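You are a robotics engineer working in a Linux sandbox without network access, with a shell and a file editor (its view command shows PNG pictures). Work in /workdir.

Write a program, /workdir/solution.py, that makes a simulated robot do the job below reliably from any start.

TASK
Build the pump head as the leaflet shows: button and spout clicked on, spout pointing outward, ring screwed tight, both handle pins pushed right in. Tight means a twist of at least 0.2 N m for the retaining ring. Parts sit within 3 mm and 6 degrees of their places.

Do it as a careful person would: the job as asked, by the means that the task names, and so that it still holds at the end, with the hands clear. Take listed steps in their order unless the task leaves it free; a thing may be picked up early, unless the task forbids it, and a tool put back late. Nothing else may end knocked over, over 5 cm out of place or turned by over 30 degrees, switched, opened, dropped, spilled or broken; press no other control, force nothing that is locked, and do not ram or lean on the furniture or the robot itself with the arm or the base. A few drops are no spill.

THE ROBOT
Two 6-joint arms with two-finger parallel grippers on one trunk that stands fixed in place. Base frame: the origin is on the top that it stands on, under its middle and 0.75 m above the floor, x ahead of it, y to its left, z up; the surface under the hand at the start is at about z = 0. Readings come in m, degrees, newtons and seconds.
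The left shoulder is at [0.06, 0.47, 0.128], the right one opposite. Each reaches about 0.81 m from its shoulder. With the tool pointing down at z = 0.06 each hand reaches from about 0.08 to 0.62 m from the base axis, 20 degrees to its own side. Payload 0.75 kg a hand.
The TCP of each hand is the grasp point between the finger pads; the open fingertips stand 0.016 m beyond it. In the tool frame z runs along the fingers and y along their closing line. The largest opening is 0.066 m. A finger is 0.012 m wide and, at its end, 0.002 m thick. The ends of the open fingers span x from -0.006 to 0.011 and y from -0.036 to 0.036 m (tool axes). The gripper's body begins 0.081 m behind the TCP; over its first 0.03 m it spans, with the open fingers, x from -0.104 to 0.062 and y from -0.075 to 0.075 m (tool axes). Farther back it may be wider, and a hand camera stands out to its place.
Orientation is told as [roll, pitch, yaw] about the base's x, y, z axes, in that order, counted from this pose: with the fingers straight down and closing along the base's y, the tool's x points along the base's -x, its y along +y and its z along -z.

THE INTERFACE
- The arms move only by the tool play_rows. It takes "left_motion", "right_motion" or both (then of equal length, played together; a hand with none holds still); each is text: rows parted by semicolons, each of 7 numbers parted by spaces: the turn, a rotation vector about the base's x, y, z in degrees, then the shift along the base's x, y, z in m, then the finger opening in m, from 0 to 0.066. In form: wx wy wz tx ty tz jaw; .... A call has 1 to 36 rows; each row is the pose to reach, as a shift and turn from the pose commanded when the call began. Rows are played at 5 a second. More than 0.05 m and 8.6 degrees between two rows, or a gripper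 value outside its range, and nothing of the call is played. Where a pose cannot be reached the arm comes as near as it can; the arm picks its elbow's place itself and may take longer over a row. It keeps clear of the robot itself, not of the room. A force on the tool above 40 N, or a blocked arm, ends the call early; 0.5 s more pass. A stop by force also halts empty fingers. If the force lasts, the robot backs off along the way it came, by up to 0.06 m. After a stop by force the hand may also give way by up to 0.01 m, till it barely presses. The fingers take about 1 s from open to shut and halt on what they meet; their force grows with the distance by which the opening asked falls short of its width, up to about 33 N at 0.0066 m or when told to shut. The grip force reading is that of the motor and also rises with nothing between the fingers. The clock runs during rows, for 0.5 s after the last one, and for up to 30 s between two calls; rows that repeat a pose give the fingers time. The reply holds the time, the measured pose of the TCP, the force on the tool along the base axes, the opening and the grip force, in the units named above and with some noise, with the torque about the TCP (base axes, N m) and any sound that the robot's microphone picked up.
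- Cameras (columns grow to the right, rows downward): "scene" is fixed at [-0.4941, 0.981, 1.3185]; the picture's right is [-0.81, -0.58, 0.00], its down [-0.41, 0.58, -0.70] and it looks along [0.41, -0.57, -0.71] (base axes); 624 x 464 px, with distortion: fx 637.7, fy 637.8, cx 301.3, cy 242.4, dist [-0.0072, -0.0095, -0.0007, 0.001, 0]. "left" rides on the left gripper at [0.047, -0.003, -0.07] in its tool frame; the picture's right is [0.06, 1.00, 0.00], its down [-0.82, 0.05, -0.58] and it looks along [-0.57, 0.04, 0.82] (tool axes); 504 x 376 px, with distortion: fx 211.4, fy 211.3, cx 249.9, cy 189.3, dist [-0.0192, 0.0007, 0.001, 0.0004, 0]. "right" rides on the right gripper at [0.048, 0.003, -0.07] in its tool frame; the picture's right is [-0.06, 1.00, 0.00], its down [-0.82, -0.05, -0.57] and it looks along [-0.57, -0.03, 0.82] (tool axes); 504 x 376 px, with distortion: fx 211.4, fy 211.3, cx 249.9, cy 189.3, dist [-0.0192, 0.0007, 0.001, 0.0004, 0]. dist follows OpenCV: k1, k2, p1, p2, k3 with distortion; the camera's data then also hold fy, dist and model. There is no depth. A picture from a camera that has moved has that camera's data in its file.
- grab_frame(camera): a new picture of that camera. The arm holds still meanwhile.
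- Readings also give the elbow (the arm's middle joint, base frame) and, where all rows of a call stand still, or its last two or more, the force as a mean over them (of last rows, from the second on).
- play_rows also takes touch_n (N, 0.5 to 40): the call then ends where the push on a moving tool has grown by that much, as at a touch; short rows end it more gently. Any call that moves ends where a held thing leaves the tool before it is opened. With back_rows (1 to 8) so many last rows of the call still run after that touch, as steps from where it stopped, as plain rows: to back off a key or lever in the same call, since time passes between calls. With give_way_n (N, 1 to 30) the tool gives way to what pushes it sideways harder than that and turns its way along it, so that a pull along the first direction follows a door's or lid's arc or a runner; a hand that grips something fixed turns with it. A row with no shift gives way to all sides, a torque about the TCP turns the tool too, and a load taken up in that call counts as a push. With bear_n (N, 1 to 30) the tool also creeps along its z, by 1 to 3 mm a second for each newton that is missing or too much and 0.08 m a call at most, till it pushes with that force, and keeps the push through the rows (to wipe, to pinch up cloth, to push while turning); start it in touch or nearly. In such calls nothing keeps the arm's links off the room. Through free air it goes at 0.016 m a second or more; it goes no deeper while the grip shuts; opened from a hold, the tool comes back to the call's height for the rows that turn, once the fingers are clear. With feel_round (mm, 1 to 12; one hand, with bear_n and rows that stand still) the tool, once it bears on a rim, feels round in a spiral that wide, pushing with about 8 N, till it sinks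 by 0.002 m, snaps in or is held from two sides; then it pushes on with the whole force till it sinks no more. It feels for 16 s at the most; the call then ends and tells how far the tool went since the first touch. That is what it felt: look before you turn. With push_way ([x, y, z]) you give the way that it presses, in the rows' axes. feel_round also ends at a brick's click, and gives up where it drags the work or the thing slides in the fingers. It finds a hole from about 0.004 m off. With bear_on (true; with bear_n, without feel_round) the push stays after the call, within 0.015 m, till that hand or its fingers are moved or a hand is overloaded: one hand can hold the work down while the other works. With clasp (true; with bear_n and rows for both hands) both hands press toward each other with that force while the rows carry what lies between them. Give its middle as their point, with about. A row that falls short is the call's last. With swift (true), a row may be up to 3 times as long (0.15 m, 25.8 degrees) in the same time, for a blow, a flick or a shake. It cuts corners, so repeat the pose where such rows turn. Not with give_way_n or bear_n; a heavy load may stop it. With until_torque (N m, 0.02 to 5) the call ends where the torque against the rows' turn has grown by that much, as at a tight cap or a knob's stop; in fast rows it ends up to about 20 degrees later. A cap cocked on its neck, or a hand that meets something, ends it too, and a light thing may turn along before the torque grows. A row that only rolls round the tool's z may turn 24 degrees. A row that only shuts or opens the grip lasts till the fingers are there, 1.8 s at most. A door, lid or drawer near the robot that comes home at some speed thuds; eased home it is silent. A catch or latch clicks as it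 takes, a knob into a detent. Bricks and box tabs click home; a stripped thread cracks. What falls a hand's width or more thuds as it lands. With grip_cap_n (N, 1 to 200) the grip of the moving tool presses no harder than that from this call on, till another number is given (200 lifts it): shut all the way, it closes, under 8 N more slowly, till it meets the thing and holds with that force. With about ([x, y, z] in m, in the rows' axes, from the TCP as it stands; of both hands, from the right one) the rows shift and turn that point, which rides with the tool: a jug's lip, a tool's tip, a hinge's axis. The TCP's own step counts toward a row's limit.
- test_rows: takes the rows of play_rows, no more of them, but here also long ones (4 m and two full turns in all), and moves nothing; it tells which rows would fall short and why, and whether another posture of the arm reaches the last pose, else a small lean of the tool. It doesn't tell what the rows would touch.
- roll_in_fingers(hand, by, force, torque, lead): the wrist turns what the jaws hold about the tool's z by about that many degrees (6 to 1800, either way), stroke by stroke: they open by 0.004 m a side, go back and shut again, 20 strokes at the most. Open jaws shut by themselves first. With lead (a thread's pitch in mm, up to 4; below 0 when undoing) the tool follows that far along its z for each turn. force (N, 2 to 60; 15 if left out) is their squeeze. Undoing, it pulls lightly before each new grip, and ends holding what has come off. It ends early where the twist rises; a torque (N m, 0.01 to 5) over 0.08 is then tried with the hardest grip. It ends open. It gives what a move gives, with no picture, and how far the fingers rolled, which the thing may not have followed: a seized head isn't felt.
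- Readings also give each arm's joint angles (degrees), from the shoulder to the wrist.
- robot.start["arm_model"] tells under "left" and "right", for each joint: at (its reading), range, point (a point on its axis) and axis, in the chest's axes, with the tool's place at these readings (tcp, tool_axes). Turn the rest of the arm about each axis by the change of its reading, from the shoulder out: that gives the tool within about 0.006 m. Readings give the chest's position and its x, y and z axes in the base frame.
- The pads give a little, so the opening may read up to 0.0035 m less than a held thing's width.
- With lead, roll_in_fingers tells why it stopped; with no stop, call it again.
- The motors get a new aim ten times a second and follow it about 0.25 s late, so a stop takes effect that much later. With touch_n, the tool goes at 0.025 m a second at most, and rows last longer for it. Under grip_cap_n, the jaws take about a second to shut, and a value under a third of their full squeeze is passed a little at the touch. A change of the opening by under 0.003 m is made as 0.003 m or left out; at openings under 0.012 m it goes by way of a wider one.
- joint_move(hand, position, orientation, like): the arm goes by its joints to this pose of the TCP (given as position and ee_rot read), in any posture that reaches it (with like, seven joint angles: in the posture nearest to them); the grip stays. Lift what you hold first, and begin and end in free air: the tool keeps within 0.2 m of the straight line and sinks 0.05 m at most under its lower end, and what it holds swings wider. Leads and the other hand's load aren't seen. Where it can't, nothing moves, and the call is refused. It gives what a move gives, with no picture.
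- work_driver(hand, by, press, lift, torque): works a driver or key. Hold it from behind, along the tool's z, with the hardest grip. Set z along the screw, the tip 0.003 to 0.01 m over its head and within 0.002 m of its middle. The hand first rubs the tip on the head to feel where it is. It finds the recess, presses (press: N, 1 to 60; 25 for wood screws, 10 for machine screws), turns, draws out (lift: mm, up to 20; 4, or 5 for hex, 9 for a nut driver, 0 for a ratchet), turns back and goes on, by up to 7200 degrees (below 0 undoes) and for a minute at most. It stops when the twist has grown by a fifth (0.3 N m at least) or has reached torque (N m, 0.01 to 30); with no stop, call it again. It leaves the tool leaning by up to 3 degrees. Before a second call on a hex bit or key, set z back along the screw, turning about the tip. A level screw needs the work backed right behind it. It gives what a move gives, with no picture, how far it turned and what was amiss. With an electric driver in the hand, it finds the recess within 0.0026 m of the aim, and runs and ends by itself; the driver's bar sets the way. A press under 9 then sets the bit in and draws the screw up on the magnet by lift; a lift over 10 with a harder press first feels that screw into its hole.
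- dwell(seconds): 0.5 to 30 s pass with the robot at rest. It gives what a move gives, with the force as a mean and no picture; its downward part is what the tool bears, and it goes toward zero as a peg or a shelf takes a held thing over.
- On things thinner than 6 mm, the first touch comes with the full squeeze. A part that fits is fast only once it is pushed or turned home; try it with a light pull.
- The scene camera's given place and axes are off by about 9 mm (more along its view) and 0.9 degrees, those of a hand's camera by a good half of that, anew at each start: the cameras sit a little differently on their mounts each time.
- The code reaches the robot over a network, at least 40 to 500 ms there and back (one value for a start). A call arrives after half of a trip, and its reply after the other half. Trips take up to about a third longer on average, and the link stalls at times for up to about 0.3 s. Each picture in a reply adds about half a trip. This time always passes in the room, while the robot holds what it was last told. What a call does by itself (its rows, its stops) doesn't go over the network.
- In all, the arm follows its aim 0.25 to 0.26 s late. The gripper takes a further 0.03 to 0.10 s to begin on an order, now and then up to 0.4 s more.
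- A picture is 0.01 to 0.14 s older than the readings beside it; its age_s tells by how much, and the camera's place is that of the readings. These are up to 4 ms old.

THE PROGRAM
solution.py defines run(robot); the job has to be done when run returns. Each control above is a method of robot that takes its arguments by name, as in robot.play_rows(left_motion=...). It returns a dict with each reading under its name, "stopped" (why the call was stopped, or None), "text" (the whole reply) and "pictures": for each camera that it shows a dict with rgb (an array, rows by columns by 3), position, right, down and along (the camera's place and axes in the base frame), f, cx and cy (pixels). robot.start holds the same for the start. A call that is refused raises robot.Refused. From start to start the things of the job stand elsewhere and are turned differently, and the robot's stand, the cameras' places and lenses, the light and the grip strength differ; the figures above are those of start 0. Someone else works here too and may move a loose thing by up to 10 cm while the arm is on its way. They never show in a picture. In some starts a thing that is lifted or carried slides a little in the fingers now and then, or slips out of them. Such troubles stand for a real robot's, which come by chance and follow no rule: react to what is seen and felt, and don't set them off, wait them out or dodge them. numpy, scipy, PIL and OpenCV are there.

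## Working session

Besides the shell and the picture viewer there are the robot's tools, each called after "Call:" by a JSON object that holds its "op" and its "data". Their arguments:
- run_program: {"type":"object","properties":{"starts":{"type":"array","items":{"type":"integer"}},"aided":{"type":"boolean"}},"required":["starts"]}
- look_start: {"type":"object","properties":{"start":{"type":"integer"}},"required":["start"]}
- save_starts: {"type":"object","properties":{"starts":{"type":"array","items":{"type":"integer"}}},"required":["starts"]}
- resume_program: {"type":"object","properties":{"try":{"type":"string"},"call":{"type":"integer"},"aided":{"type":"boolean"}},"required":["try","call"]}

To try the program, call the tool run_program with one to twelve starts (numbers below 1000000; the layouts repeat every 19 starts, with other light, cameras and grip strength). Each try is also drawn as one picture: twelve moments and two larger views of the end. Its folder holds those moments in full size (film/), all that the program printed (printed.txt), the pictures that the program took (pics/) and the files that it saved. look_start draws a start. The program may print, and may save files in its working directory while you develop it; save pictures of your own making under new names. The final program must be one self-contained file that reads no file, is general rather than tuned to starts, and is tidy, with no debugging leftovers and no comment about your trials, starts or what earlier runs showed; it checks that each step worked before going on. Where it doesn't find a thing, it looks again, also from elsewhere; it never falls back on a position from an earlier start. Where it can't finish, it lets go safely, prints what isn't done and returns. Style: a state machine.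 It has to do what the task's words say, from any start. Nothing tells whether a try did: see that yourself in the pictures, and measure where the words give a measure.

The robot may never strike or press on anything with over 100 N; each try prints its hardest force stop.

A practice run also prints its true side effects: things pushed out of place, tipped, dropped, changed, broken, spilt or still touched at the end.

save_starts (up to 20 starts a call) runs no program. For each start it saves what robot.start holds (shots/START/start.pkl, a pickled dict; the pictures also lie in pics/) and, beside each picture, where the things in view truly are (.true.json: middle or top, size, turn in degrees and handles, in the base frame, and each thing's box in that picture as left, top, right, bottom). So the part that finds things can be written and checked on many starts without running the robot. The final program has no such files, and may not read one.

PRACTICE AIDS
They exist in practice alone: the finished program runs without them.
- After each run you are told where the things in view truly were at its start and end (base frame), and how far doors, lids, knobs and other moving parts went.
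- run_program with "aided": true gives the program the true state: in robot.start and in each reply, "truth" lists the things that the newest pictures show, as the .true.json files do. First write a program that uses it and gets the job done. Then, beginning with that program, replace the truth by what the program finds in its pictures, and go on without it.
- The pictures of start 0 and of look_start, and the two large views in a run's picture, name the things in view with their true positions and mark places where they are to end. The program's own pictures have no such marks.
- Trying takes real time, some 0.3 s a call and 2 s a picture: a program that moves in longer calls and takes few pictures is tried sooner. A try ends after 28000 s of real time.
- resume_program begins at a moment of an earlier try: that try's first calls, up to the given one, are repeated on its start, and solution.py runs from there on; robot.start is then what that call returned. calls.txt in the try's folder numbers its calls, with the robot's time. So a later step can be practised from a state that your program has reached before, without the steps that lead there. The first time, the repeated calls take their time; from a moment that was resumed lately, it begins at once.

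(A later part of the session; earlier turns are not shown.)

View /workdir/runs/002_start1/pics/000_scene.png

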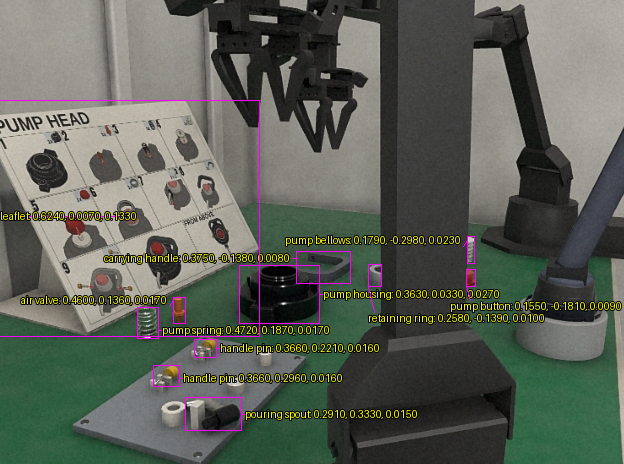

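```bash
cd /workdir; mkdir -p v; cat > show_all.py <<'E'
import pickle, json, numpy as np, cv2
ims=[]
for s in range(19):
    d=pickle.load(open(f'shots/{s}/start.pkl','rb'))
    p=d['pictures']['scene']
    print(s,'cam',p['position'],p['along'],p['f'],p['rgb'].shape, 'hand',d['pictures']['left']['f'],d['pictures']['left']['rgb'].shape, d['left_position'],d['right_position'], d['chest position'])
    t=json.load(open(f'shots/{s}/pics/000_scene.true.json'))
    for th in t['things']:
        print('    %-16s'%th['name'],th['centre'],th['size'],th['yaw'],th['tilt'],th['foot_top_z'],'box' in th)
    im=cv2.resize(p['rgb'][:,:,::-1],(624,464)).copy()
    cv2.putText(im,str(s),(10,30),0,1,(0,255,255),2)
    ims.append(im)
ims.append(ims[0]*0)
for k in range(0,20,4):
    cv2.imwrite(f'v/scenes{k//4}.png',np.vstack([np.hstack(ims[k:k+2]),np.hstack(ims[k+2:k+4])]))
E
python3 show_all.py
```

```text
0 cam [-0.4941  0.981   1.3185] [ 0.4074 -0.5711 -0.7127] 637.7 (464, 624, 3) hand 211.4 (376, 504, 3) [0.3324, 0.1229, 0.2232] [0.3637, -0.2064, 0.2236] [0.0001, -0.0001, 0.128]
    pump housing     [0.306, 0.055, 0.027] [0.112, 0.151, 0.054] 120.0 0 [0.0, 0.054] True
    air valve        [0.263, 0.2, 0.025] [0.016, 0.016, 0.034] -98.0 0 [0.008, 0.042] True
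    pump spring      [0.101, -0.021, 0.017] [0.024, 0.023, 0.034] 37.0 0 [0.0, 0.034] True
    pump bellows     [0.163, -0.34, 0.023] [0.048, 0.048, 0.046] 129.0 0 [0.0, 0.046] True
    carrying handle  [0.314, -0.136, 0.008] [0.108, 0.086, 0.015] 21.0 0 [0.0, 0.015] True
    handle pin       [0.316, 0.246, 0.016] [0.013, 0.013, 0.035] 93.0 91 [0.01, 0.023] False
    handle pin       [0.316, 0.171, 0.016] [0.013, 0.013, 0.035] 93.0 91 [0.01, 0.023] False
    pump button      [0.065, -0.188, 0.009] [0.048, 0.048, 0.018] 158.0 0 [0.0, 0.018] True
    retaining ring   [0.267, -0.351, 0.01] [0.061, 0.061, 0.019] 32.0 0 [0.0, 0.019] True
    pouring spout    [0.282, 0.349, 0.012] [0.018, 0.06, 0.035] 70.0 90 [-0.001, 0.025] True
    leaflet          [0.558, 0.028, 0.133] [0.42, 0.193, 0.265] -95.0 0 [0.0, 0.265] True
1 cam [-0.0064  0.7725  0.3209] [ 0.3957 -0.8774 -0.2714] 637.7 (464, 624, 3) hand 211.4 (376, 504, 3) [0.3043, 0.1824, 0.2834] [0.3455, -0.0784, 0.2222] [0.0001, -0.0, 0.1282]
    pump housing     [0.363, 0.033, 0.027] [0.112, 0.151, 0.054] 8.0 0 [0.0, 0.054] True
    air valve        [0.46, 0.136, 0.017] [0.016, 0.016, 0.034] 148.0 0 [0.0, 0.034] True
    pump spring      [0.472, 0.187, 0.017] [0.024, 0.023, 0.034] -45.0 0 [0.0, 0.034] True
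    pump bellows     [0.179, -0.298, 0.023] [0.048, 0.048, 0.046] -104.0 0 [0.0, 0.046] True
    carrying handle  [0.375, -0.138, 0.008] [0.108, 0.086, 0.015] 86.0 0 [0.0, 0.015] True
    handle pin       [0.366, 0.296, 0.016] [0.013, 0.013, 0.035] 93.0 91 [0.01, 0.023] True
    handle pin       [0.366, 0.221, 0.016] [0.013, 0.013, 0.035] 93.0 91 [0.01, 0.023] True
    pump button      [0.155, -0.181, 0.009] [0.048, 0.048, 0.018] -115.0 0 [0.0, 0.018] True
    retaining ring   [0.258, -0.139, 0.01] [0.061, 0.061, 0.019] -103.0 0 [0.0, 0.019] True
    pouring spout    [0.291, 0.333, 0.015] [0.018, 0.06, 0.035] -24.0 90 [0.004, 0.027] True
    leaflet          [0.624, 0.007, 0.133] [0.42, 0.193, 0.265] -93.0 0 [0.0, 0.265] True
2 cam [ 0.046  -0.0514  1.0291] [ 0.2652  0.0564 -0.9625] 637.7 (464, 624, 3) hand 211.4 (376, 504, 3) [0.343, 0.0899, 0.2227] [0.3142, -0.1633, 0.2242] [0.0001, 0.0001, 0.128]
    pump housing     [0.272, 0.025, 0.027] [0.112, 0.151, 0.054] 107.0 0 [0.0, 0.054] True
    air valve        [0.453, -0.009, 0.017] [0.016, 0.016, 0.034] 157.0 0 [0.0, 0.034] True
    pump spring      [0.405, -0.001, 0.017] [0.024, 0.023, 0.034] -123.0 0 [0.0, 0.034] True
    pump bellows     [0.451, -0.103, 0.023] [0.048, 0.048, 0.046] -85.0 0 [0.0, 0.046] True
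    carrying handle  [0.326, -0.176, 0.008] [0.108, 0.086, 0.015] -87.0 0 [0.0, 0.015] True
    handle pin       [0.366, 0.246, 0.016] [0.013, 0.013, 0.035] 93.0 91 [0.01, 0.023] True
    handle pin       [0.366, 0.171, 0.016] [0.013, 0.013, 0.035] 93.0 91 [0.01, 0.023] True
    pump button      [0.125, -0.08, 0.009] [0.048, 0.048, 0.018] 162.0 0 [0.0, 0.018] True
    retaining ring   [0.301, -0.355, 0.01] [0.061, 0.061, 0.019] 133.0 0 [0.0, 0.019] True
    pouring spout    [0.316, 0.365, 0.007] [0.018, 0.06, 0.035] -5.0 90 [-0.004, 0.019] True
    leaflet          [0.611, 0.04, 0.133] [0.42, 0.193, 0.265] -90.0 0 [0.0, 0.265] True
3 cam [-0.2091  0.2084  1.3616] [ 0.3169 -0.1478 -0.9369] 637.7 (464, 624, 3) hand 211.4 (376, 504, 3) [0.3631, 0.2084, 0.224] [0.3228, -0.1459, 0.2234] [0.0, -0.0, 0.1281]
    pump housing     [0.169, 0.063, 0.027] [0.112, 0.151, 0.054] 122.0 0 [0.0, 0.054] True
    air valve        [0.341, 0.024, 0.017] [0.016, 0.016, 0.034] -144.0 0 [0.0, 0.034] True
    pump spring      [0.37, 0.257, 0.017] [0.024, 0.023, 0.034] -140.0 0 [0.0, 0.034] True
    pump bellows     [0.254, -0.103, 0.023] [0.048, 0.048, 0.046] 100.0 0 [0.0, 0.046] True
    carrying handle  [0.379, -0.249, 0.008] [0.108, 0.086, 0.015] -139.0 0 [0.0, 0.015] True
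    handle pin       [0.266, 0.296, 0.016] [0.013, 0.013, 0.035] 93.0 91 [0.01, 0.023] True
    handle pin       [0.266, 0.221, 0.016] [0.013, 0.013, 0.035] 93.0 91 [0.01, 0.023] True
    pump button      [0.091, -0.08, 0.009] [0.048, 0.048, 0.018] -75.0 0 [0.0, 0.018] True
    retaining ring   [0.122, -0.277, 0.01] [0.061, 0.061, 0.019] 13.0 0 [0.0, 0.019] True
    pouring spout    [0.224, 0.348, 0.024] [0.018, 0.06, 0.035] -101.0 4 [0.005, 0.044] True
    leaflet          [0.527, 0.06, 0.133] [0.42, 0.193, 0.265] -89.0 0 [0.0, 0.265] True
4 cam [-0.1838  1.0481  0.4786] [ 0.3899 -0.8646 -0.317 ] 637.7 (464, 624, 3) hand 211.4 (376, 504, 3) [0.3298, 0.1297, 0.2728] [0.3163, -0.1602, 0.2239] [-0.0, -0.0, 0.1279]
    pump housing     [0.251, 0.019, 0.027] [0.112, 0.151, 0.054] -162.0 0 [0.0, 0.054] True
    air valve        [0.448, 0.151, 0.017] [0.016, 0.016, 0.034] 93.0 0 [0.0, 0.034] True
    pump spring      [0.443, 0.255, 0.017] [0.024, 0.023, 0.034] -100.0 0 [0.0, 0.034] True
    pump bellows     [0.189, -0.279, 0.023] [0.048, 0.048, 0.046] 105.0 0 [0.0, 0.046] True
    carrying handle  [0.376, -0.186, 0.008] [0.108, 0.086, 0.015] 180.0 0 [0.0, 0.015] True
    handle pin       [0.366, 0.246, 0.016] [0.013, 0.013, 0.035] 93.0 91 [0.01, 0.023] True
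    handle pin       [0.366, 0.171, 0.016] [0.013, 0.013, 0.035] 93.0 91 [0.01, 0.023] True
    pump button      [0.148, -0.152, 0.009] [0.048, 0.048, 0.018] 45.0 0 [0.0, 0.018] True
    retaining ring   [0.289, -0.298, 0.01] [0.061, 0.061, 0.019] 61.0 0 [0.0, 0.019] True
    pouring spout    [0.224, 0.321, 0.007] [0.018, 0.06, 0.035] 3.0 90 [-0.004, 0.019] True
    leaflet          [0.607, -0.027, 0.133] [0.42, 0.193, 0.265] -93.0 0 [0.0, 0.265] True
5 cam [-0.0516 -0.0516  1.3141] [ 0.2835  0.0742 -0.9561] 637.7 (464, 624, 3) hand 211.4 (376, 504, 3) [0.3233, 0.1457, 0.224] [0.3119, -0.1686, 0.2882] [0.0, 0.0003, 0.1279]
    pump housing     [0.292, 0.025, 0.027] [0.112, 0.151, 0.054] -88.0 0 [0.0, 0.054] True
    air valve        [0.31, 0.197, 0.025] [0.016, 0.016, 0.034] 168.0 0 [0.008, 0.042] True
    pump spring      [0.461, 0.116, 0.017] [0.024, 0.023, 0.034] -16.0 0 [0.0, 0.034] True
    pump bellows     [0.088, -0.059, 0.023] [0.048, 0.048, 0.046] -172.0 0 [0.0, 0.046] True
    carrying handle  [0.437, -0.142, 0.008] [0.108, 0.086, 0.015] -163.0 0 [0.0, 0.015] True
    handle pin       [0.366, 0.296, 0.016] [0.013, 0.013, 0.035] 93.0 91 [0.01, 0.023] True
    handle pin       [0.366, 0.221, 0.016] [0.013, 0.013, 0.035] 93.0 91 [0.01, 0.023] True
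    pump button      [0.291, -0.125, 0.009] [0.048, 0.048, 0.018] 19.0 0 [0.0, 0.018] True
    retaining ring   [0.286, -0.253, 0.01] [0.061, 0.061, 0.019] -111.0 0 [0.0, 0.019] True
    pouring spout    [0.325, 0.393, 0.012] [0.018, 0.06, 0.035] 41.0 80 [-0.003, 0.027] True
    leaflet          [0.613, 0.156, 0.133] [0.42, 0.193, 0.265] -85.0 0 [0.0, 0.265] True
6 cam [-0.1075 -0.4947  0.8703] [ 0.4258  0.4972 -0.756 ] 594.9 (464, 624, 3) hand 211.4 (376, 504, 3) [0.3237, 0.1442, 0.223] [0.3255, -0.1398, 0.2236] [-0.0, 0.0, 0.1281]
    pump housing     [0.376, 0.036, 0.027] [0.112, 0.151, 0.054] -5.0 0 [0.0, 0.054] True
    air valve        [0.111, 0.112, 0.017] [0.016, 0.016, 0.034] -156.0 0 [0.0, 0.034] True
    pump spring      [0.3, 0.281, 0.025] [0.024, 0.023, 0.034] 97.0 0 [0.008, 0.042] True
    pump bellows     [0.164, 0.023, 0.023] [0.048, 0.048, 0.046] 50.0 0 [0.0, 0.046] True
    carrying handle  [0.376, -0.203, 0.008] [0.108, 0.086, 0.015] -15.0 0 [0.0, 0.015] False
    handle pin       [0.366, 0.246, 0.016] [0.013, 0.013, 0.035] 93.0 91 [0.01, 0.023] True
    handle pin       [0.366, 0.171, 0.016] [0.013, 0.013, 0.035] 93.0 91 [0.01, 0.023] True
    pump button      [0.129, -0.142, 0.009] [0.048, 0.048, 0.018] -94.0 0 [0.0, 0.018] True
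    retaining ring   [0.452, -0.372, 0.01] [0.061, 0.061, 0.019] -126.0 0 [0.0, 0.019] True
    pouring spout    [0.302, 0.347, 0.012] [0.018, 0.06, 0.035] 119.0 88 [-0.005, 0.028] True
    leaflet          [0.605, 0.008, 0.133] [0.42, 0.193, 0.265] -93.0 0 [0.0, 0.265] True
7 cam [-0.2224  0.5071  0.914 ] [ 0.3833 -0.6009 -0.7015] 637.7 (464, 624, 3) hand 211.4 (376, 504, 3) [0.3972, 0.4706, 0.2863] [0.3141, -0.3917, 0.2922] [-0.0, -0.0002, 0.1279]
    pump housing     [0.102, -0.154, 0.027] [0.112, 0.151, 0.054] 111.0 0 [0.0, 0.054] True
    air valve        [0.377, -0.177, 0.017] [0.016, 0.016, 0.034] 158.0 0 [0.0, 0.034] True
    pump spring      [0.152, 0.081, 0.017] [0.024, 0.023, 0.034] -98.0 0 [0.0, 0.034] True
    pump bellows     [0.308, -0.487, 0.023] [0.048, 0.048, 0.046] -149.0 0 [0.0, 0.046] True
    carrying handle  [0.421, -0.294, 0.008] [0.108, 0.086, 0.015] 85.0 0 [0.0, 0.015] True
    handle pin       [0.366, 0.046, 0.016] [0.013, 0.013, 0.035] 93.0 91 [0.01, 0.023] True
    handle pin       [0.366, -0.029, 0.016] [0.013, 0.013, 0.035] 93.0 91 [0.01, 0.023] True
    pump button      [0.303, -0.314, 0.009] [0.048, 0.048, 0.018] 144.0 0 [0.0, 0.018] True
    retaining ring   [0.216, -0.47, 0.01] [0.061, 0.061, 0.019] 77.0 0 [0.0, 0.019] True
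    pouring spout    [0.328, 0.144, 0.012] [0.018, 0.06, 0.035] 39.0 81 [-0.003, 0.027] True
    bezel ring       [0.369, 0.475, 0.006] [0.051, 0.051, 0.011] -90.0 0 [0.0, 0.011] False
    bezel ring       [0.369, 0.39, 0.006] [0.051, 0.051, 0.011] -90.0 0 [0.0, 0.011] False
    leaflet          [0.623, 0.75, 0.133] [0.42, 0.193, 0.265] -90.0 0 [0.0, 0.265] False
8 cam [-0.0694  0.032   1.0491] [ 0.309  -0.0888 -0.9469] 637.7 (464, 624, 3) hand 211.4 (376, 504, 3) [0.3481, 0.0654, 0.2221] [0.3955, -0.3628, 0.2247] [0.0001, 0.0002, 0.1279]
    pump housing     [0.174, -0.013, 0.027] [0.112, 0.151, 0.054] -75.0 0 [0.0, 0.054] True
    air valve        [0.321, -0.116, 0.017] [0.016, 0.016, 0.034] -165.0 0 [0.0, 0.034] True
    pump spring      [0.267, 0.091, 0.017] [0.024, 0.023, 0.034] -73.0 0 [0.0, 0.034] True
    pump bellows     [0.353, 0.015, 0.023] [0.048, 0.048, 0.046] -76.0 0 [0.0, 0.046] True
    carrying handle  [0.363, -0.315, 0.008] [0.108, 0.086, 0.015] 34.0 0 [0.0, 0.015] True
    handle pin       [0.266, 0.246, 0.016] [0.013, 0.013, 0.035] 93.0 91 [0.01, 0.023] True
    handle pin       [0.266, 0.171, 0.016] [0.013, 0.013, 0.035] 93.0 91 [0.01, 0.023] True
    pump button      [0.25, -0.155, 0.009] [0.048, 0.048, 0.018] 173.0 0 [0.0, 0.018] True
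    retaining ring   [0.209, -0.311, 0.01] [0.061, 0.061, 0.019] 26.0 0 [0.0, 0.019] True
    pouring spout    [0.182, 0.279, 0.015] [0.018, 0.06, 0.035] 151.0 90 [0.004, 0.027] True
    leaflet          [0.521, 0.03, 0.133] [0.42, 0.193, 0.265] -92.0 0 [0.0, 0.265] True
9 cam [ 0.7005 -0.5648  1.0878] [-0.4229  0.4359 -0.7945] 637.7 (464, 624, 3) hand 211.4 (376, 504, 3) [0.2954, 0.196, 0.3101] [0.3397, -0.0987, 0.2223] [0.0, -0.0002, 0.1281]
    pump housing     [0.177, -0.059, 0.027] [0.112, 0.151, 0.054] -173.0 0 [0.0, 0.054] True
    air valve        [0.357, -0.01, 0.017] [0.016, 0.016, 0.034] 129.0 0 [0.0, 0.034] True
    pump spring      [0.131, 0.054, 0.017] [0.024, 0.023, 0.034] -16.0 0 [0.0, 0.034] True
    pump bellows     [0.013, -0.114, 0.023] [0.048, 0.048, 0.046] -140.0 0 [0.0, 0.046] True
    carrying handle  [0.081, 0.17, 0.008] [0.108, 0.086, 0.015] -117.0 0 [0.0, 0.015] True
    handle pin       [0.084, -0.296, 0.016] [0.013, 0.013, 0.035] -87.0 91 [0.01, 0.023] True
    handle pin       [0.084, -0.221, 0.016] [0.013, 0.013, 0.035] -87.0 91 [0.01, 0.023] True
    pump button      [0.035, 0.29, 0.009] [0.048, 0.048, 0.018] -173.0 0 [0.0, 0.018] True
    retaining ring   [0.183, 0.303, 0.01] [0.061, 0.061, 0.019] 17.0 0 [0.0, 0.019] True
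    pouring spout    [0.224, -0.313, 0.007] [0.018, 0.06, 0.035] -91.0 90 [-0.004, 0.019] True
10 cam [-0.7228  1.3546  1.5106] [ 0.4707 -0.6217 -0.626 ] 637.7 (464, 624, 3) hand 211.4 (376, 504, 3) [0.3428, 0.0899, 0.223] [0.3202, -0.1511, 0.2235] [-0.0, 0.0002, 0.128]
    pump housing     [0.188, 0.054, 0.027] [0.112, 0.151, 0.054] -115.0 0 [0.0, 0.054] True
    air valve        [0.386, 0.086, 0.017] [0.016, 0.016, 0.034] -131.0 0 [0.0, 0.034] False
    pump spring      [0.315, 0.077, 0.017] [0.024, 0.023, 0.034] 114.0 0 [0.0, 0.034] True
    pump bellows     [0.354, -0.077, 0.023] [0.048, 0.048, 0.046] 27.0 0 [0.0, 0.046] True
    carrying handle  [0.446, -0.249, 0.008] [0.108, 0.086, 0.015] -111.0 0 [0.0, 0.015] True
    handle pin       [0.316, 0.296, 0.016] [0.013, 0.013, 0.035] 93.0 91 [0.01, 0.023] True
    handle pin       [0.316, 0.221, 0.016] [0.013, 0.013, 0.035] 93.0 91 [0.01, 0.023] False
    pump button      [0.183, -0.138, 0.009] [0.048, 0.048, 0.018] 160.0 0 [0.0, 0.018] True
    retaining ring   [0.262, -0.362, 0.01] [0.061, 0.061, 0.019] 68.0 0 [0.0, 0.019] True
    pouring spout    [0.246, 0.35, 0.028] [0.018, 0.06, 0.035] -90.0 1 [0.01, 0.046] True
    leaflet          [0.557, 0.164, 0.133] [0.42, 0.193, 0.265] -84.0 0 [0.0, 0.265] True
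11 cam [-0.1017 -0.1225  1.322 ] [ 0.2777  0.1195 -0.9532] 637.7 (464, 624, 3) hand 211.4 (376, 504, 3) [0.3649, 0.2053, 0.2236] [0.3347, -0.1153, 0.223] [0.0001, -0.0001, 0.1278]
    pump housing     [0.274, 0.076, 0.027] [0.112, 0.151, 0.054] -8.0 0 [0.0, 0.054] True
    air valve        [0.414, 0.157, 0.017] [0.016, 0.016, 0.034] 23.0 0 [0.0, 0.034] True
    pump spring      [0.423, 0.256, 0.017] [0.024, 0.023, 0.034] 21.0 0 [0.0, 0.034] True
    pump bellows     [0.292, -0.104, 0.023] [0.048, 0.048, 0.046] 163.0 0 [0.0, 0.046] True
    carrying handle  [0.371, -0.233, 0.008] [0.108, 0.086, 0.015] 5.0 0 [0.0, 0.015] True
    handle pin       [0.316, 0.296, 0.016] [0.013, 0.013, 0.035] 93.0 91 [0.01, 0.023] True
    handle pin       [0.316, 0.221, 0.016] [0.013, 0.013, 0.035] 93.0 91 [0.01, 0.023] True
    pump button      [0.153, -0.019, 0.009] [0.048, 0.048, 0.018] -3.0 0 [0.0, 0.018] True
    retaining ring   [0.111, -0.215, 0.01] [0.061, 0.061, 0.019] -166.0 0 [0.0, 0.019] True
    pouring spout    [0.164, 0.327, 0.007] [0.018, 0.06, 0.035] -130.0 90 [-0.004, 0.019] True
    leaflet          [0.563, 0.018, 0.133] [0.42, 0.193, 0.265] -90.0 0 [0.0, 0.265] True
12 cam [0.0276 0.5468 0.9134] [ 0.2367 -0.5281 -0.8155] 514.8 (464, 624, 3) hand 211.4 (376, 504, 3) [0.3353, 0.1161, 0.2233] [0.3297, -0.1294, 0.2231] [0.0001, -0.0001, 0.1279]
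    pump housing     [0.211, 0.026, 0.027] [0.112, 0.151, 0.054] -138.0 0 [0.0, 0.054] True
    pump bellows     [0.413, 0.118, 0.023] [0.048, 0.048, 0.046] 147.0 0 [0.0, 0.046] True
    carrying handle  [0.46, -0.224, 0.008] [0.108, 0.086, 0.015] 78.0 0 [0.0, 0.015] True
    handle pin       [0.366, 0.296, 0.016] [0.013, 0.013, 0.035] 93.0 91 [0.01, 0.023] True
    handle pin       [0.366, 0.221, 0.016] [0.013, 0.013, 0.035] 93.0 91 [0.01, 0.023] True
    pump button      [0.231, -0.268, 0.009] [0.048, 0.048, 0.018] 103.0 0 [0.0, 0.018] True
    retaining ring   [0.339, -0.297, 0.01] [0.061, 0.061, 0.019] -79.0 0 [0.0, 0.019] True
    pouring spout    [0.339, 0.374, 0.015] [0.018, 0.06, 0.035] -72.0 90 [0.004, 0.027] True
    leaflet          [0.616, 0.092, 0.133] [0.42, 0.193, 0.265] -87.0 0 [0.0, 0.265] True
13 cam [-0.3187  0.5573  0.8419] [ 0.548  -0.5167 -0.6578] 498.3 (464, 624, 3) hand 211.4 (376, 504, 3) [0.3963, 0.4704, 0.2504] [0.3005, -0.4185, 0.2543] [-0.0001, -0.0002, 0.1281]
    pump housing     [0.083, -0.153, 0.027] [0.112, 0.151, 0.054] 137.0 0 [0.0, 0.054] True
    air valve        [0.159, 0.015, 0.017] [0.016, 0.016, 0.034] -40.0 0 [0.0, 0.034] True
    pump spring      [0.308, -0.081, 0.017] [0.024, 0.023, 0.034] -42.0 0 [0.0, 0.034] True
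    pump bellows     [0.33, -0.502, 0.023] [0.048, 0.048, 0.046] -11.0 0 [0.0, 0.046] True
    carrying handle  [0.305, -0.2, 0.008] [0.108, 0.086, 0.015] -116.0 0 [0.0, 0.015] True
    handle pin       [0.316, 0.096, 0.016] [0.013, 0.013, 0.035] 93.0 91 [0.01, 0.023] True
    handle pin       [0.316, 0.021, 0.016] [0.013, 0.013, 0.035] 93.0 91 [0.01, 0.023] True
    pump button      [0.331, -0.378, 0.009] [0.048, 0.048, 0.018] 91.0 0 [0.0, 0.018] True
    retaining ring   [0.16, -0.344, 0.01] [0.061, 0.061, 0.019] -66.0 0 [0.0, 0.019] True
    pouring spout    [0.239, 0.228, 0.007] [0.018, 0.06, 0.035] -34.0 90 [-0.004, 0.019] True
    bezel ring       [0.319, 0.44, 0.006] [0.051, 0.051, 0.011] -90.0 0 [0.0, 0.011] True
    bezel ring       [0.319, 0.525, 0.006] [0.051, 0.051, 0.011] -90.0 0 [0.0, 0.011] True
    push button      [0.224, 0.486, 0.008] [0.026, 0.024, 0.016] -90.0 0 [0.0, 0.016] True
    leaflet          [0.573, 0.8, 0.133] [0.42, 0.193, 0.265] -90.0 0 [0.0, 0.265] True
    leaflet          [0.573, -0.14, 0.133] [0.42, 0.193, 0.265] -90.0 0 [0.0, 0.265] True
14 cam [-0.0265  0.6635  1.1088] [ 0.268  -0.5262 -0.807 ] 637.7 (464, 624, 3) hand 211.4 (376, 504, 3) [0.3388, 0.1042, 0.2233] [0.2881, -0.2057, 0.3017] [-0.0002, 0.0, 0.1281]
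    pump housing     [0.309, 0.034, 0.027] [0.112, 0.151, 0.054] 53.0 0 [0.0, 0.054] True
    air valve        [0.306, -0.115, 0.017] [0.016, 0.016, 0.034] -114.0 0 [0.0, 0.034] True
    pump spring      [0.433, 0.001, 0.017] [0.024, 0.023, 0.034] 103.0 0 [0.0, 0.034] False
    pump bellows     [0.108, -0.075, 0.023] [0.048, 0.048, 0.046] -18.0 0 [0.0, 0.046] True
    carrying handle  [0.34, -0.248, 0.008] [0.108, 0.086, 0.015] -61.0 0 [0.0, 0.015] True
    handle pin       [0.366, 0.246, 0.016] [0.013, 0.013, 0.035] 93.0 91 [0.01, 0.023] True
    handle pin       [0.366, 0.171, 0.016] [0.013, 0.013, 0.035] 93.0 91 [0.01, 0.023] True
    pump button      [0.165, -0.283, 0.009] [0.048, 0.048, 0.018] -174.0 0 [0.0, 0.018] True
    retaining ring   [0.194, -0.388, 0.01] [0.061, 0.061, 0.019] -14.0 0 [0.0, 0.019] True
    pouring spout    [0.197, 0.282, 0.007] [0.018, 0.06, 0.035] -158.0 90 [-0.004, 0.019] True
    leaflet          [0.619, 0.047, 0.133] [0.42, 0.193, 0.265] -91.0 0 [0.0, 0.265] True
15 cam [-0.0786  0.1262  1.3696] [ 0.1843 -0.0582 -0.9812] 637.7 (464, 624, 3) hand 211.4 (376, 504, 3) [0.3476, 0.0666, 0.2226] [0.3642, -0.2063, 0.2238] [0.0, 0.0002, 0.1282]
    pump housing     [0.338, 0.028, 0.027] [0.112, 0.151, 0.054] -40.0 0 [0.0, 0.054] True
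    air valve        [0.362, 0.158, 0.009] [0.016, 0.016, 0.034] 134.0 73 [-0.005, 0.023] True
    pump spring      [0.08, 0.149, 0.017] [0.024, 0.023, 0.034] -105.0 0 [0.0, 0.034] True
    pump bellows     [0.136, 0.026, 0.023] [0.048, 0.048, 0.046] 0.0 0 [0.0, 0.046] True
    carrying handle  [0.296, -0.166, 0.008] [0.108, 0.086, 0.015] -165.0 0 [0.0, 0.015] True
    handle pin       [0.316, 0.246, 0.016] [0.013, 0.013, 0.035] 93.0 91 [0.01, 0.023] True
    handle pin       [0.316, 0.171, 0.016] [0.013, 0.013, 0.035] 93.0 91 [0.01, 0.023] True
    pump button      [0.145, -0.159, 0.009] [0.048, 0.048, 0.018] 37.0 0 [0.0, 0.018] True
    retaining ring   [0.242, -0.381, 0.01] [0.061, 0.061, 0.019] 129.0 0 [0.0, 0.019] True
    pouring spout    [0.221, 0.29, 0.015] [0.018, 0.06, 0.035] -104.0 92 [0.003, 0.028] True
    leaflet          [0.563, 0.02, 0.133] [0.42, 0.193, 0.265] -95.0 0 [0.0, 0.265] True
16 cam [-0.0599  1.0005  0.8458] [ 0.247  -0.7429 -0.6221] 637.7 (464, 624, 3) hand 211.4 (376, 504, 3) [0.3181, 0.1559, 0.2811] [0.3219, -0.1465, 0.2242] [0.0001, 0.0001, 0.128]
    pump housing     [0.21, 0.038, 0.027] [0.112, 0.151, 0.054] 77.0 0 [0.0, 0.054] True
    air valve        [0.317, 0.199, 0.025] [0.016, 0.016, 0.034] 90.0 0 [0.008, 0.042] True
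    pump spring      [0.364, 0.07, 0.017] [0.024, 0.023, 0.034] -65.0 0 [0.0, 0.034] True
    pump bellows     [0.432, 0.051, 0.023] [0.048, 0.048, 0.046] 37.0 0 [0.0, 0.046] True
    carrying handle  [0.408, -0.064, 0.008] [0.108, 0.086, 0.015] -100.0 0 [0.0, 0.015] True
    handle pin       [0.366, 0.246, 0.016] [0.013, 0.013, 0.035] 93.0 91 [0.01, 0.023] True
    handle pin       [0.366, 0.171, 0.016] [0.013, 0.013, 0.035] 93.0 91 [0.01, 0.023] True
    pump button      [0.227, -0.1, 0.009] [0.048, 0.048, 0.018] 32.0 0 [0.0, 0.018] False
    retaining ring   [0.176, -0.315, 0.01] [0.061, 0.061, 0.019] -124.0 0 [0.0, 0.019] True
    pouring spout    [0.3, 0.38, 0.007] [0.018, 0.06, 0.035] -68.0 90 [-0.004, 0.019] True
    leaflet          [0.612, 0.083, 0.133] [0.42, 0.193, 0.265] -90.0 0 [0.0, 0.265] True
17 cam [-0.0068  0.2225  0.9495] [ 0.2993 -0.2094 -0.9309] 590.3 (464, 624, 3) hand 211.4 (376, 504, 3) [0.3233, 0.1448, 0.2236] [0.3421, -0.0925, 0.2226] [-0.0001, -0.0002, 0.1279]
    pump housing     [0.201, 0.095, 0.027] [0.112, 0.151, 0.054] -134.0 0 [0.0, 0.054] True
    air valve        [0.446, 0.103, 0.017] [0.016, 0.016, 0.034] 148.0 0 [0.0, 0.034] False
    pump spring      [0.392, 0.028, 0.017] [0.024, 0.023, 0.034] 45.0 0 [0.0, 0.034] True
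    pump bellows     [0.112, -0.174, 0.023] [0.048, 0.048, 0.046] 4.0 0 [0.0, 0.046] True
    carrying handle  [0.377, -0.129, 0.008] [0.108, 0.086, 0.015] -172.0 0 [0.0, 0.015] True
    handle pin       [0.316, 0.296, 0.016] [0.013, 0.013, 0.035] 93.0 91 [0.01, 0.023] True
    handle pin       [0.316, 0.221, 0.016] [0.013, 0.013, 0.035] 93.0 91 [0.01, 0.023] True
    pump button      [0.218, -0.093, 0.009] [0.048, 0.048, 0.018] 32.0 0 [0.0, 0.018] True
    retaining ring   [0.199, -0.203, 0.01] [0.061, 0.061, 0.019] -26.0 0 [0.0, 0.019] True
    pouring spout    [0.238, 0.342, 0.015] [0.018, 0.06, 0.035] -32.0 90 [0.004, 0.027] True
    leaflet          [0.576, 0.043, 0.133] [0.42, 0.193, 0.265] -88.0 0 [0.0, 0.265] True
18 cam [-0.2241 -0.3894  0.6817] [ 0.5824  0.4914 -0.6476] 566.5 (464, 624, 3) hand 211.4 (376, 504, 3) [0.3224, 0.1475, 0.2587] [0.3346, -0.1166, 0.2231] [0.0002, -0.0, 0.1281]
    pump housing     [0.401, 0.077, 0.027] [0.112, 0.151, 0.054] 130.0 0 [0.0, 0.054] True
    air valve        [0.115, 0.245, 0.017] [0.016, 0.016, 0.034] -129.0 0 [0.0, 0.034] True
    pump spring      [0.222, 0.127, 0.017] [0.024, 0.023, 0.034] 162.0 0 [0.0, 0.034] True
    pump bellows     [0.215, -0.02, 0.023] [0.048, 0.048, 0.046] -81.0 0 [0.0, 0.046] True
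    carrying handle  [0.447, -0.12, 0.008] [0.108, 0.086, 0.015] -90.0 0 [0.0, 0.015] True
    handle pin       [0.366, 0.296, 0.016] [0.013, 0.013, 0.035] 93.0 91 [0.01, 0.023] True
    handle pin       [0.366, 0.221, 0.016] [0.013, 0.013, 0.035] 93.0 91 [0.01, 0.023] True
    pump button      [0.334, -0.135, 0.009] [0.048, 0.048, 0.018] 150.0 0 [0.0, 0.018] True
    retaining ring   [0.15, -0.142, 0.01] [0.061, 0.061, 0.019] 52.0 0 [0.0, 0.019] True
    pouring spout    [0.296, 0.35, 0.028] [0.018, 0.06, 0.035] -90.0 1 [0.01, 0.046] True
    leaflet          [0.62, 0.076, 0.133] [0.42, 0.193, 0.265] -89.0 0 [0.0, 0.265] True
```

View /workdir/v/scenes0.png

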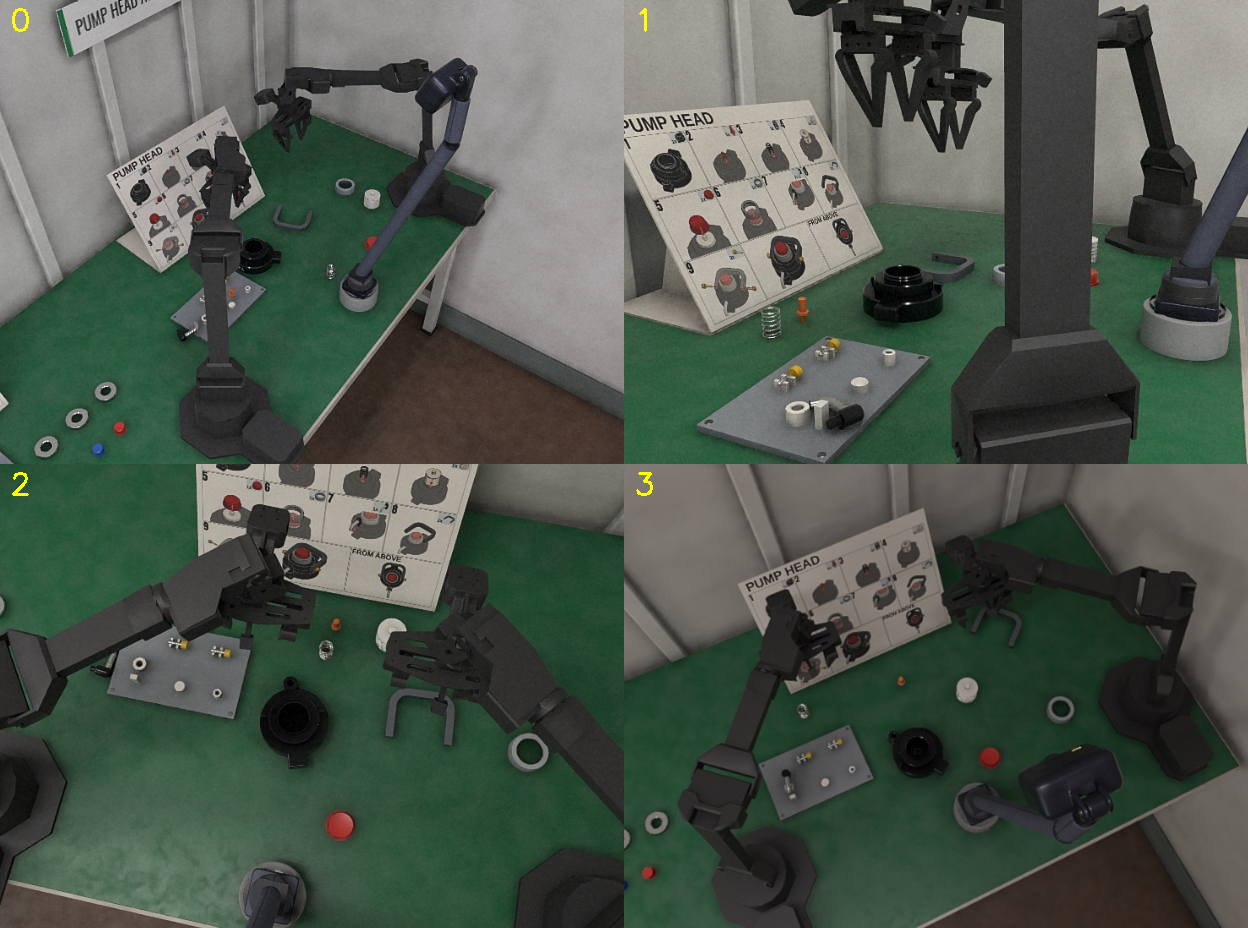

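View /workdir/v/scenes1.png

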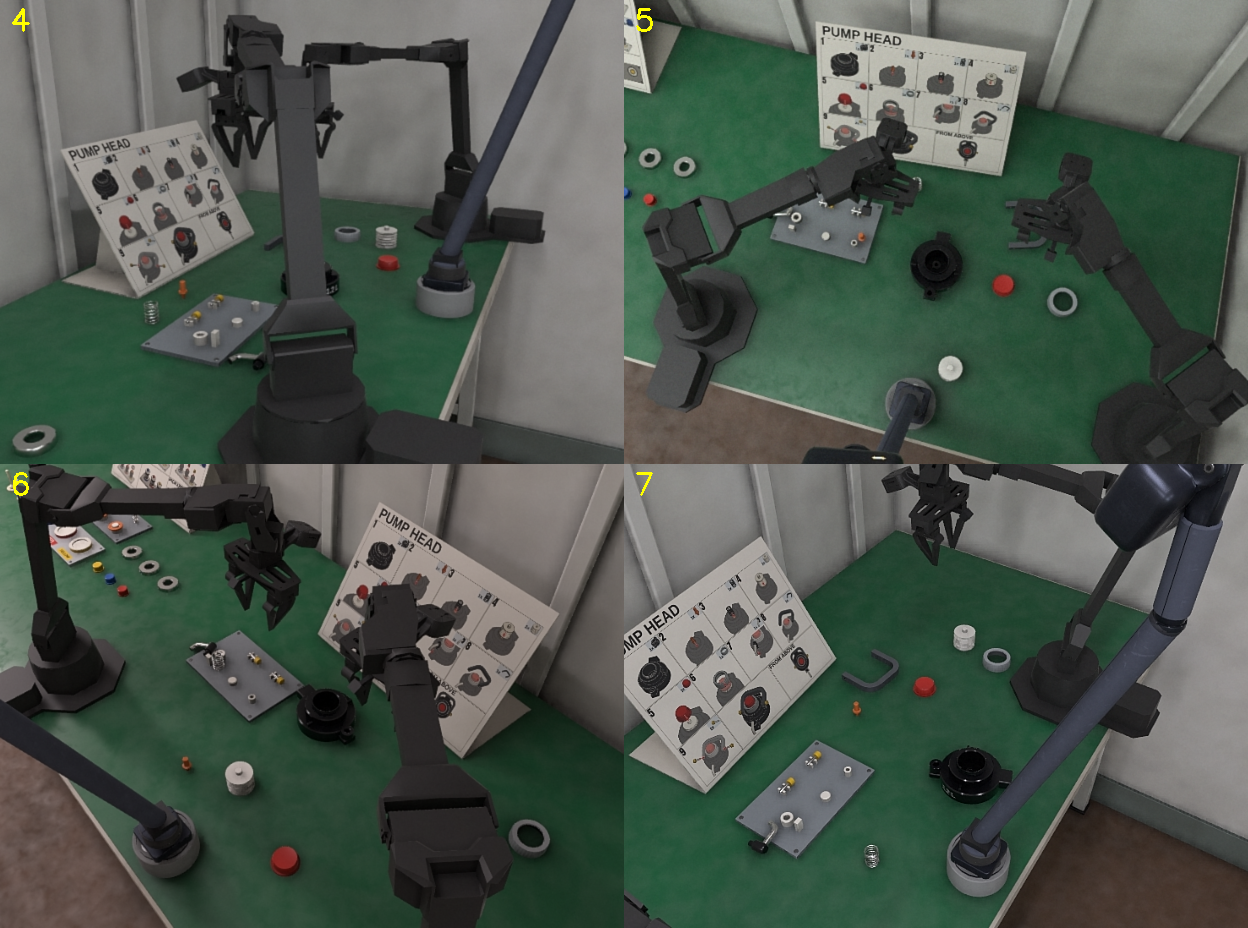

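View /workdir/v/scenes2.png

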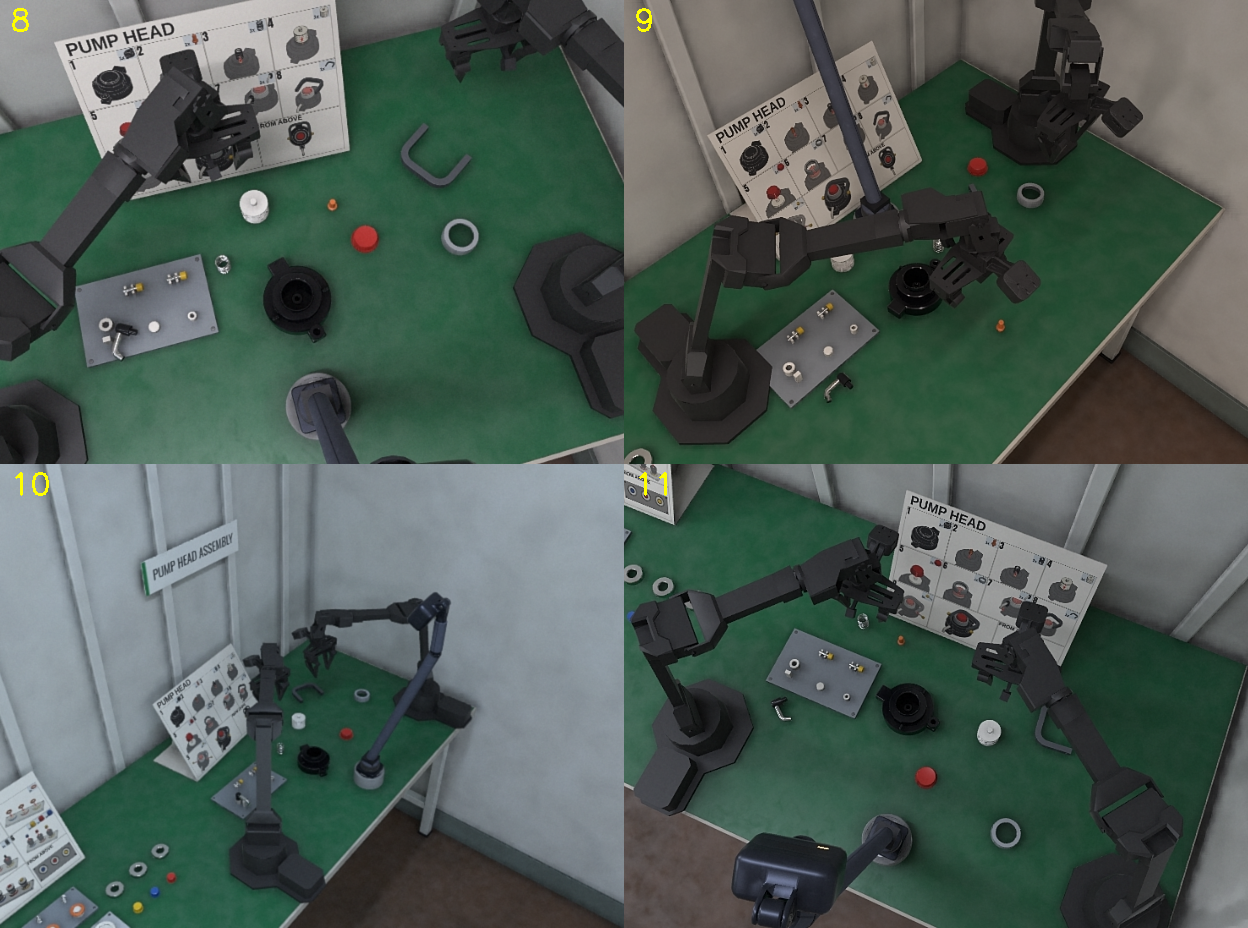

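View /workdir/v/scenes3.png

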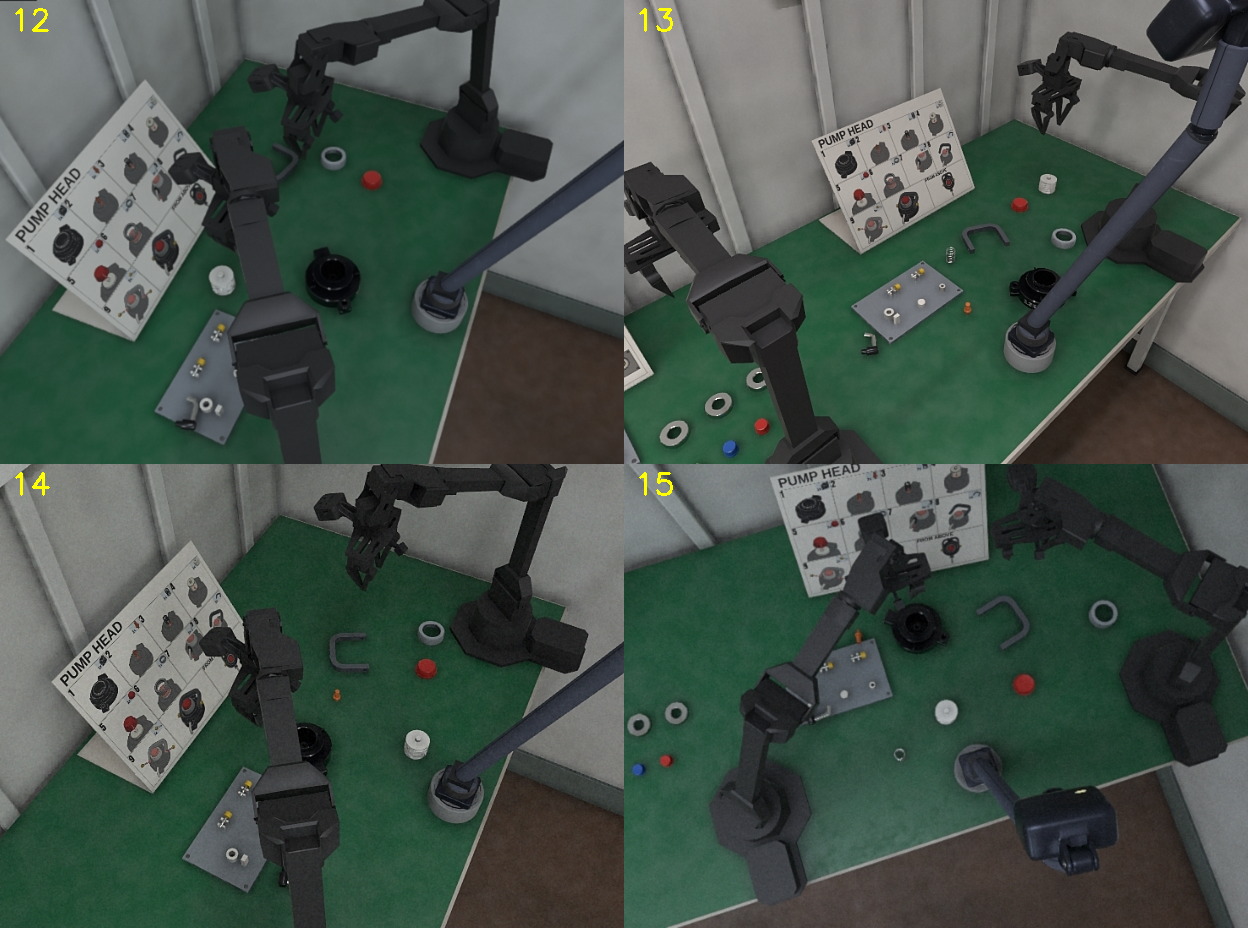

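View /workdir/v/scenes4.png

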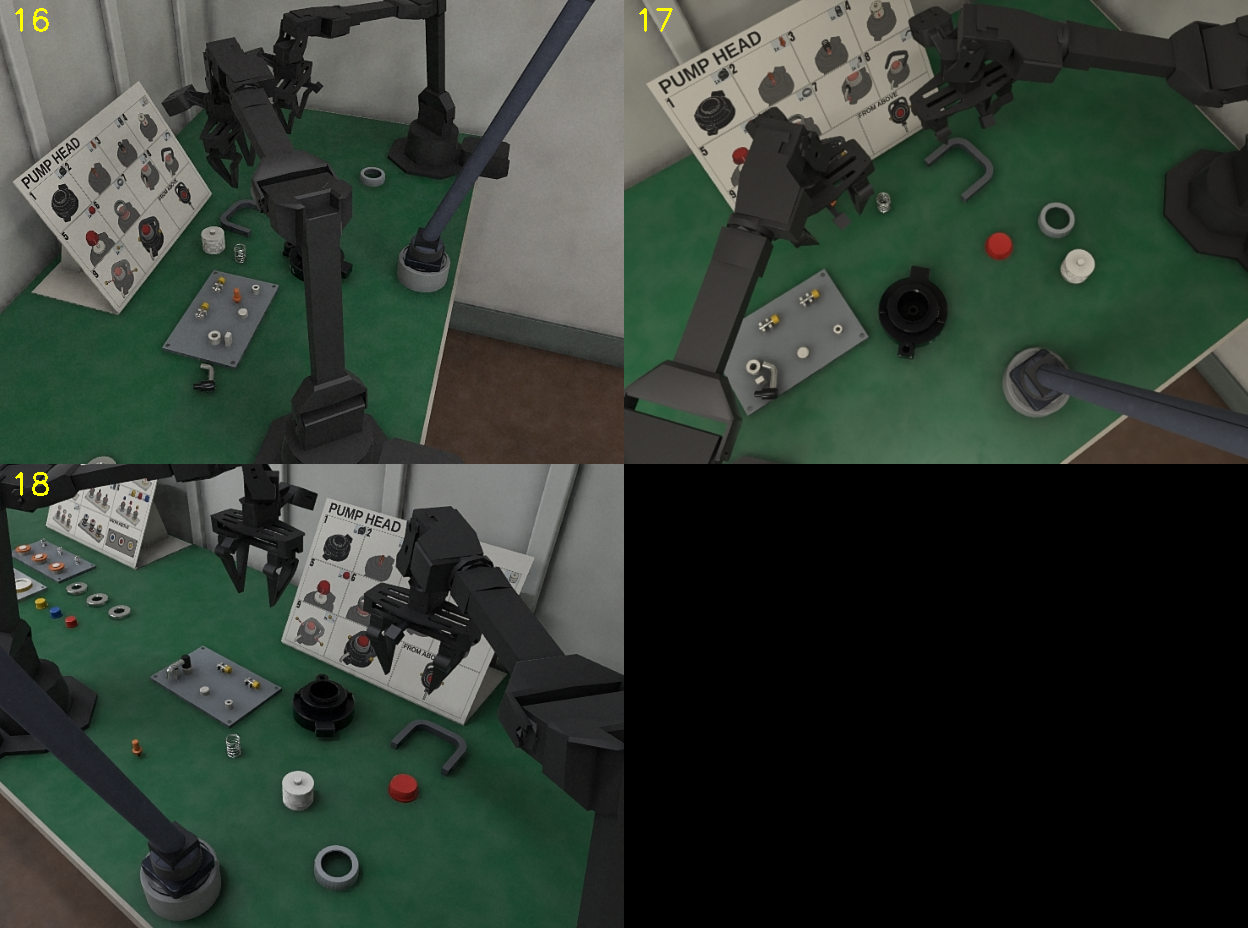

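```bash
cd /workdir; cat > solution.py <<'E'
import os, sys, numpy as np, time
from scipy.spatial.transform import Rotation as Rot
def run(robot):
    print(os.getcwd(), os.listdir('.'), sys.version, __file__, os.path.exists('/workdir/show_all.py'), os.cpu_count())
    print([a for a in dir(robot) if not a.startswith('_')])
    print(robot.start.keys())
    print(robot.start.get('truth'))
    t=time.time()
    r=robot.play_rows(left_motion='0 0 0 0 0 0.02 0.066; 0 0 0 0 0 0.04 0.066')
    print(time.time()-t, r.keys(), r['pictures'].keys()); print(r['text'])
    t=time.time()
    r=robot.test_rows(left_motion='0 -40 0 0 -0.05 0.0 0.066; 0 -80 0 0 -0.1 0.0 0.066; 0 -80 0 0.5 -0.1 0.0 0.066')
    print(time.time()-t, r)
    t=time.time()
    r=robot.joint_move(hand='left', position=[0.40,0.12,0.22], orientation=[0,-25,0])
    print(time.time()-t, r.keys(), r['pictures'].keys()); print(r['text'])
    t=time.time()
    r=robot.grab_frame(camera='left')
    print(time.time()-t, r.keys(), r['pictures'].keys()); print(r['text'])
    r=robot.dwell(seconds=0.5)
    print(r.keys()); print(r['text'])
    r=robot.joint_move(hand='right', position=[0.40,-0.10,0.22], orientation=[0,-25,0])
    r=robot.grab_frame(camera='right')
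    print(r)
E
```

```text
(no output)
```

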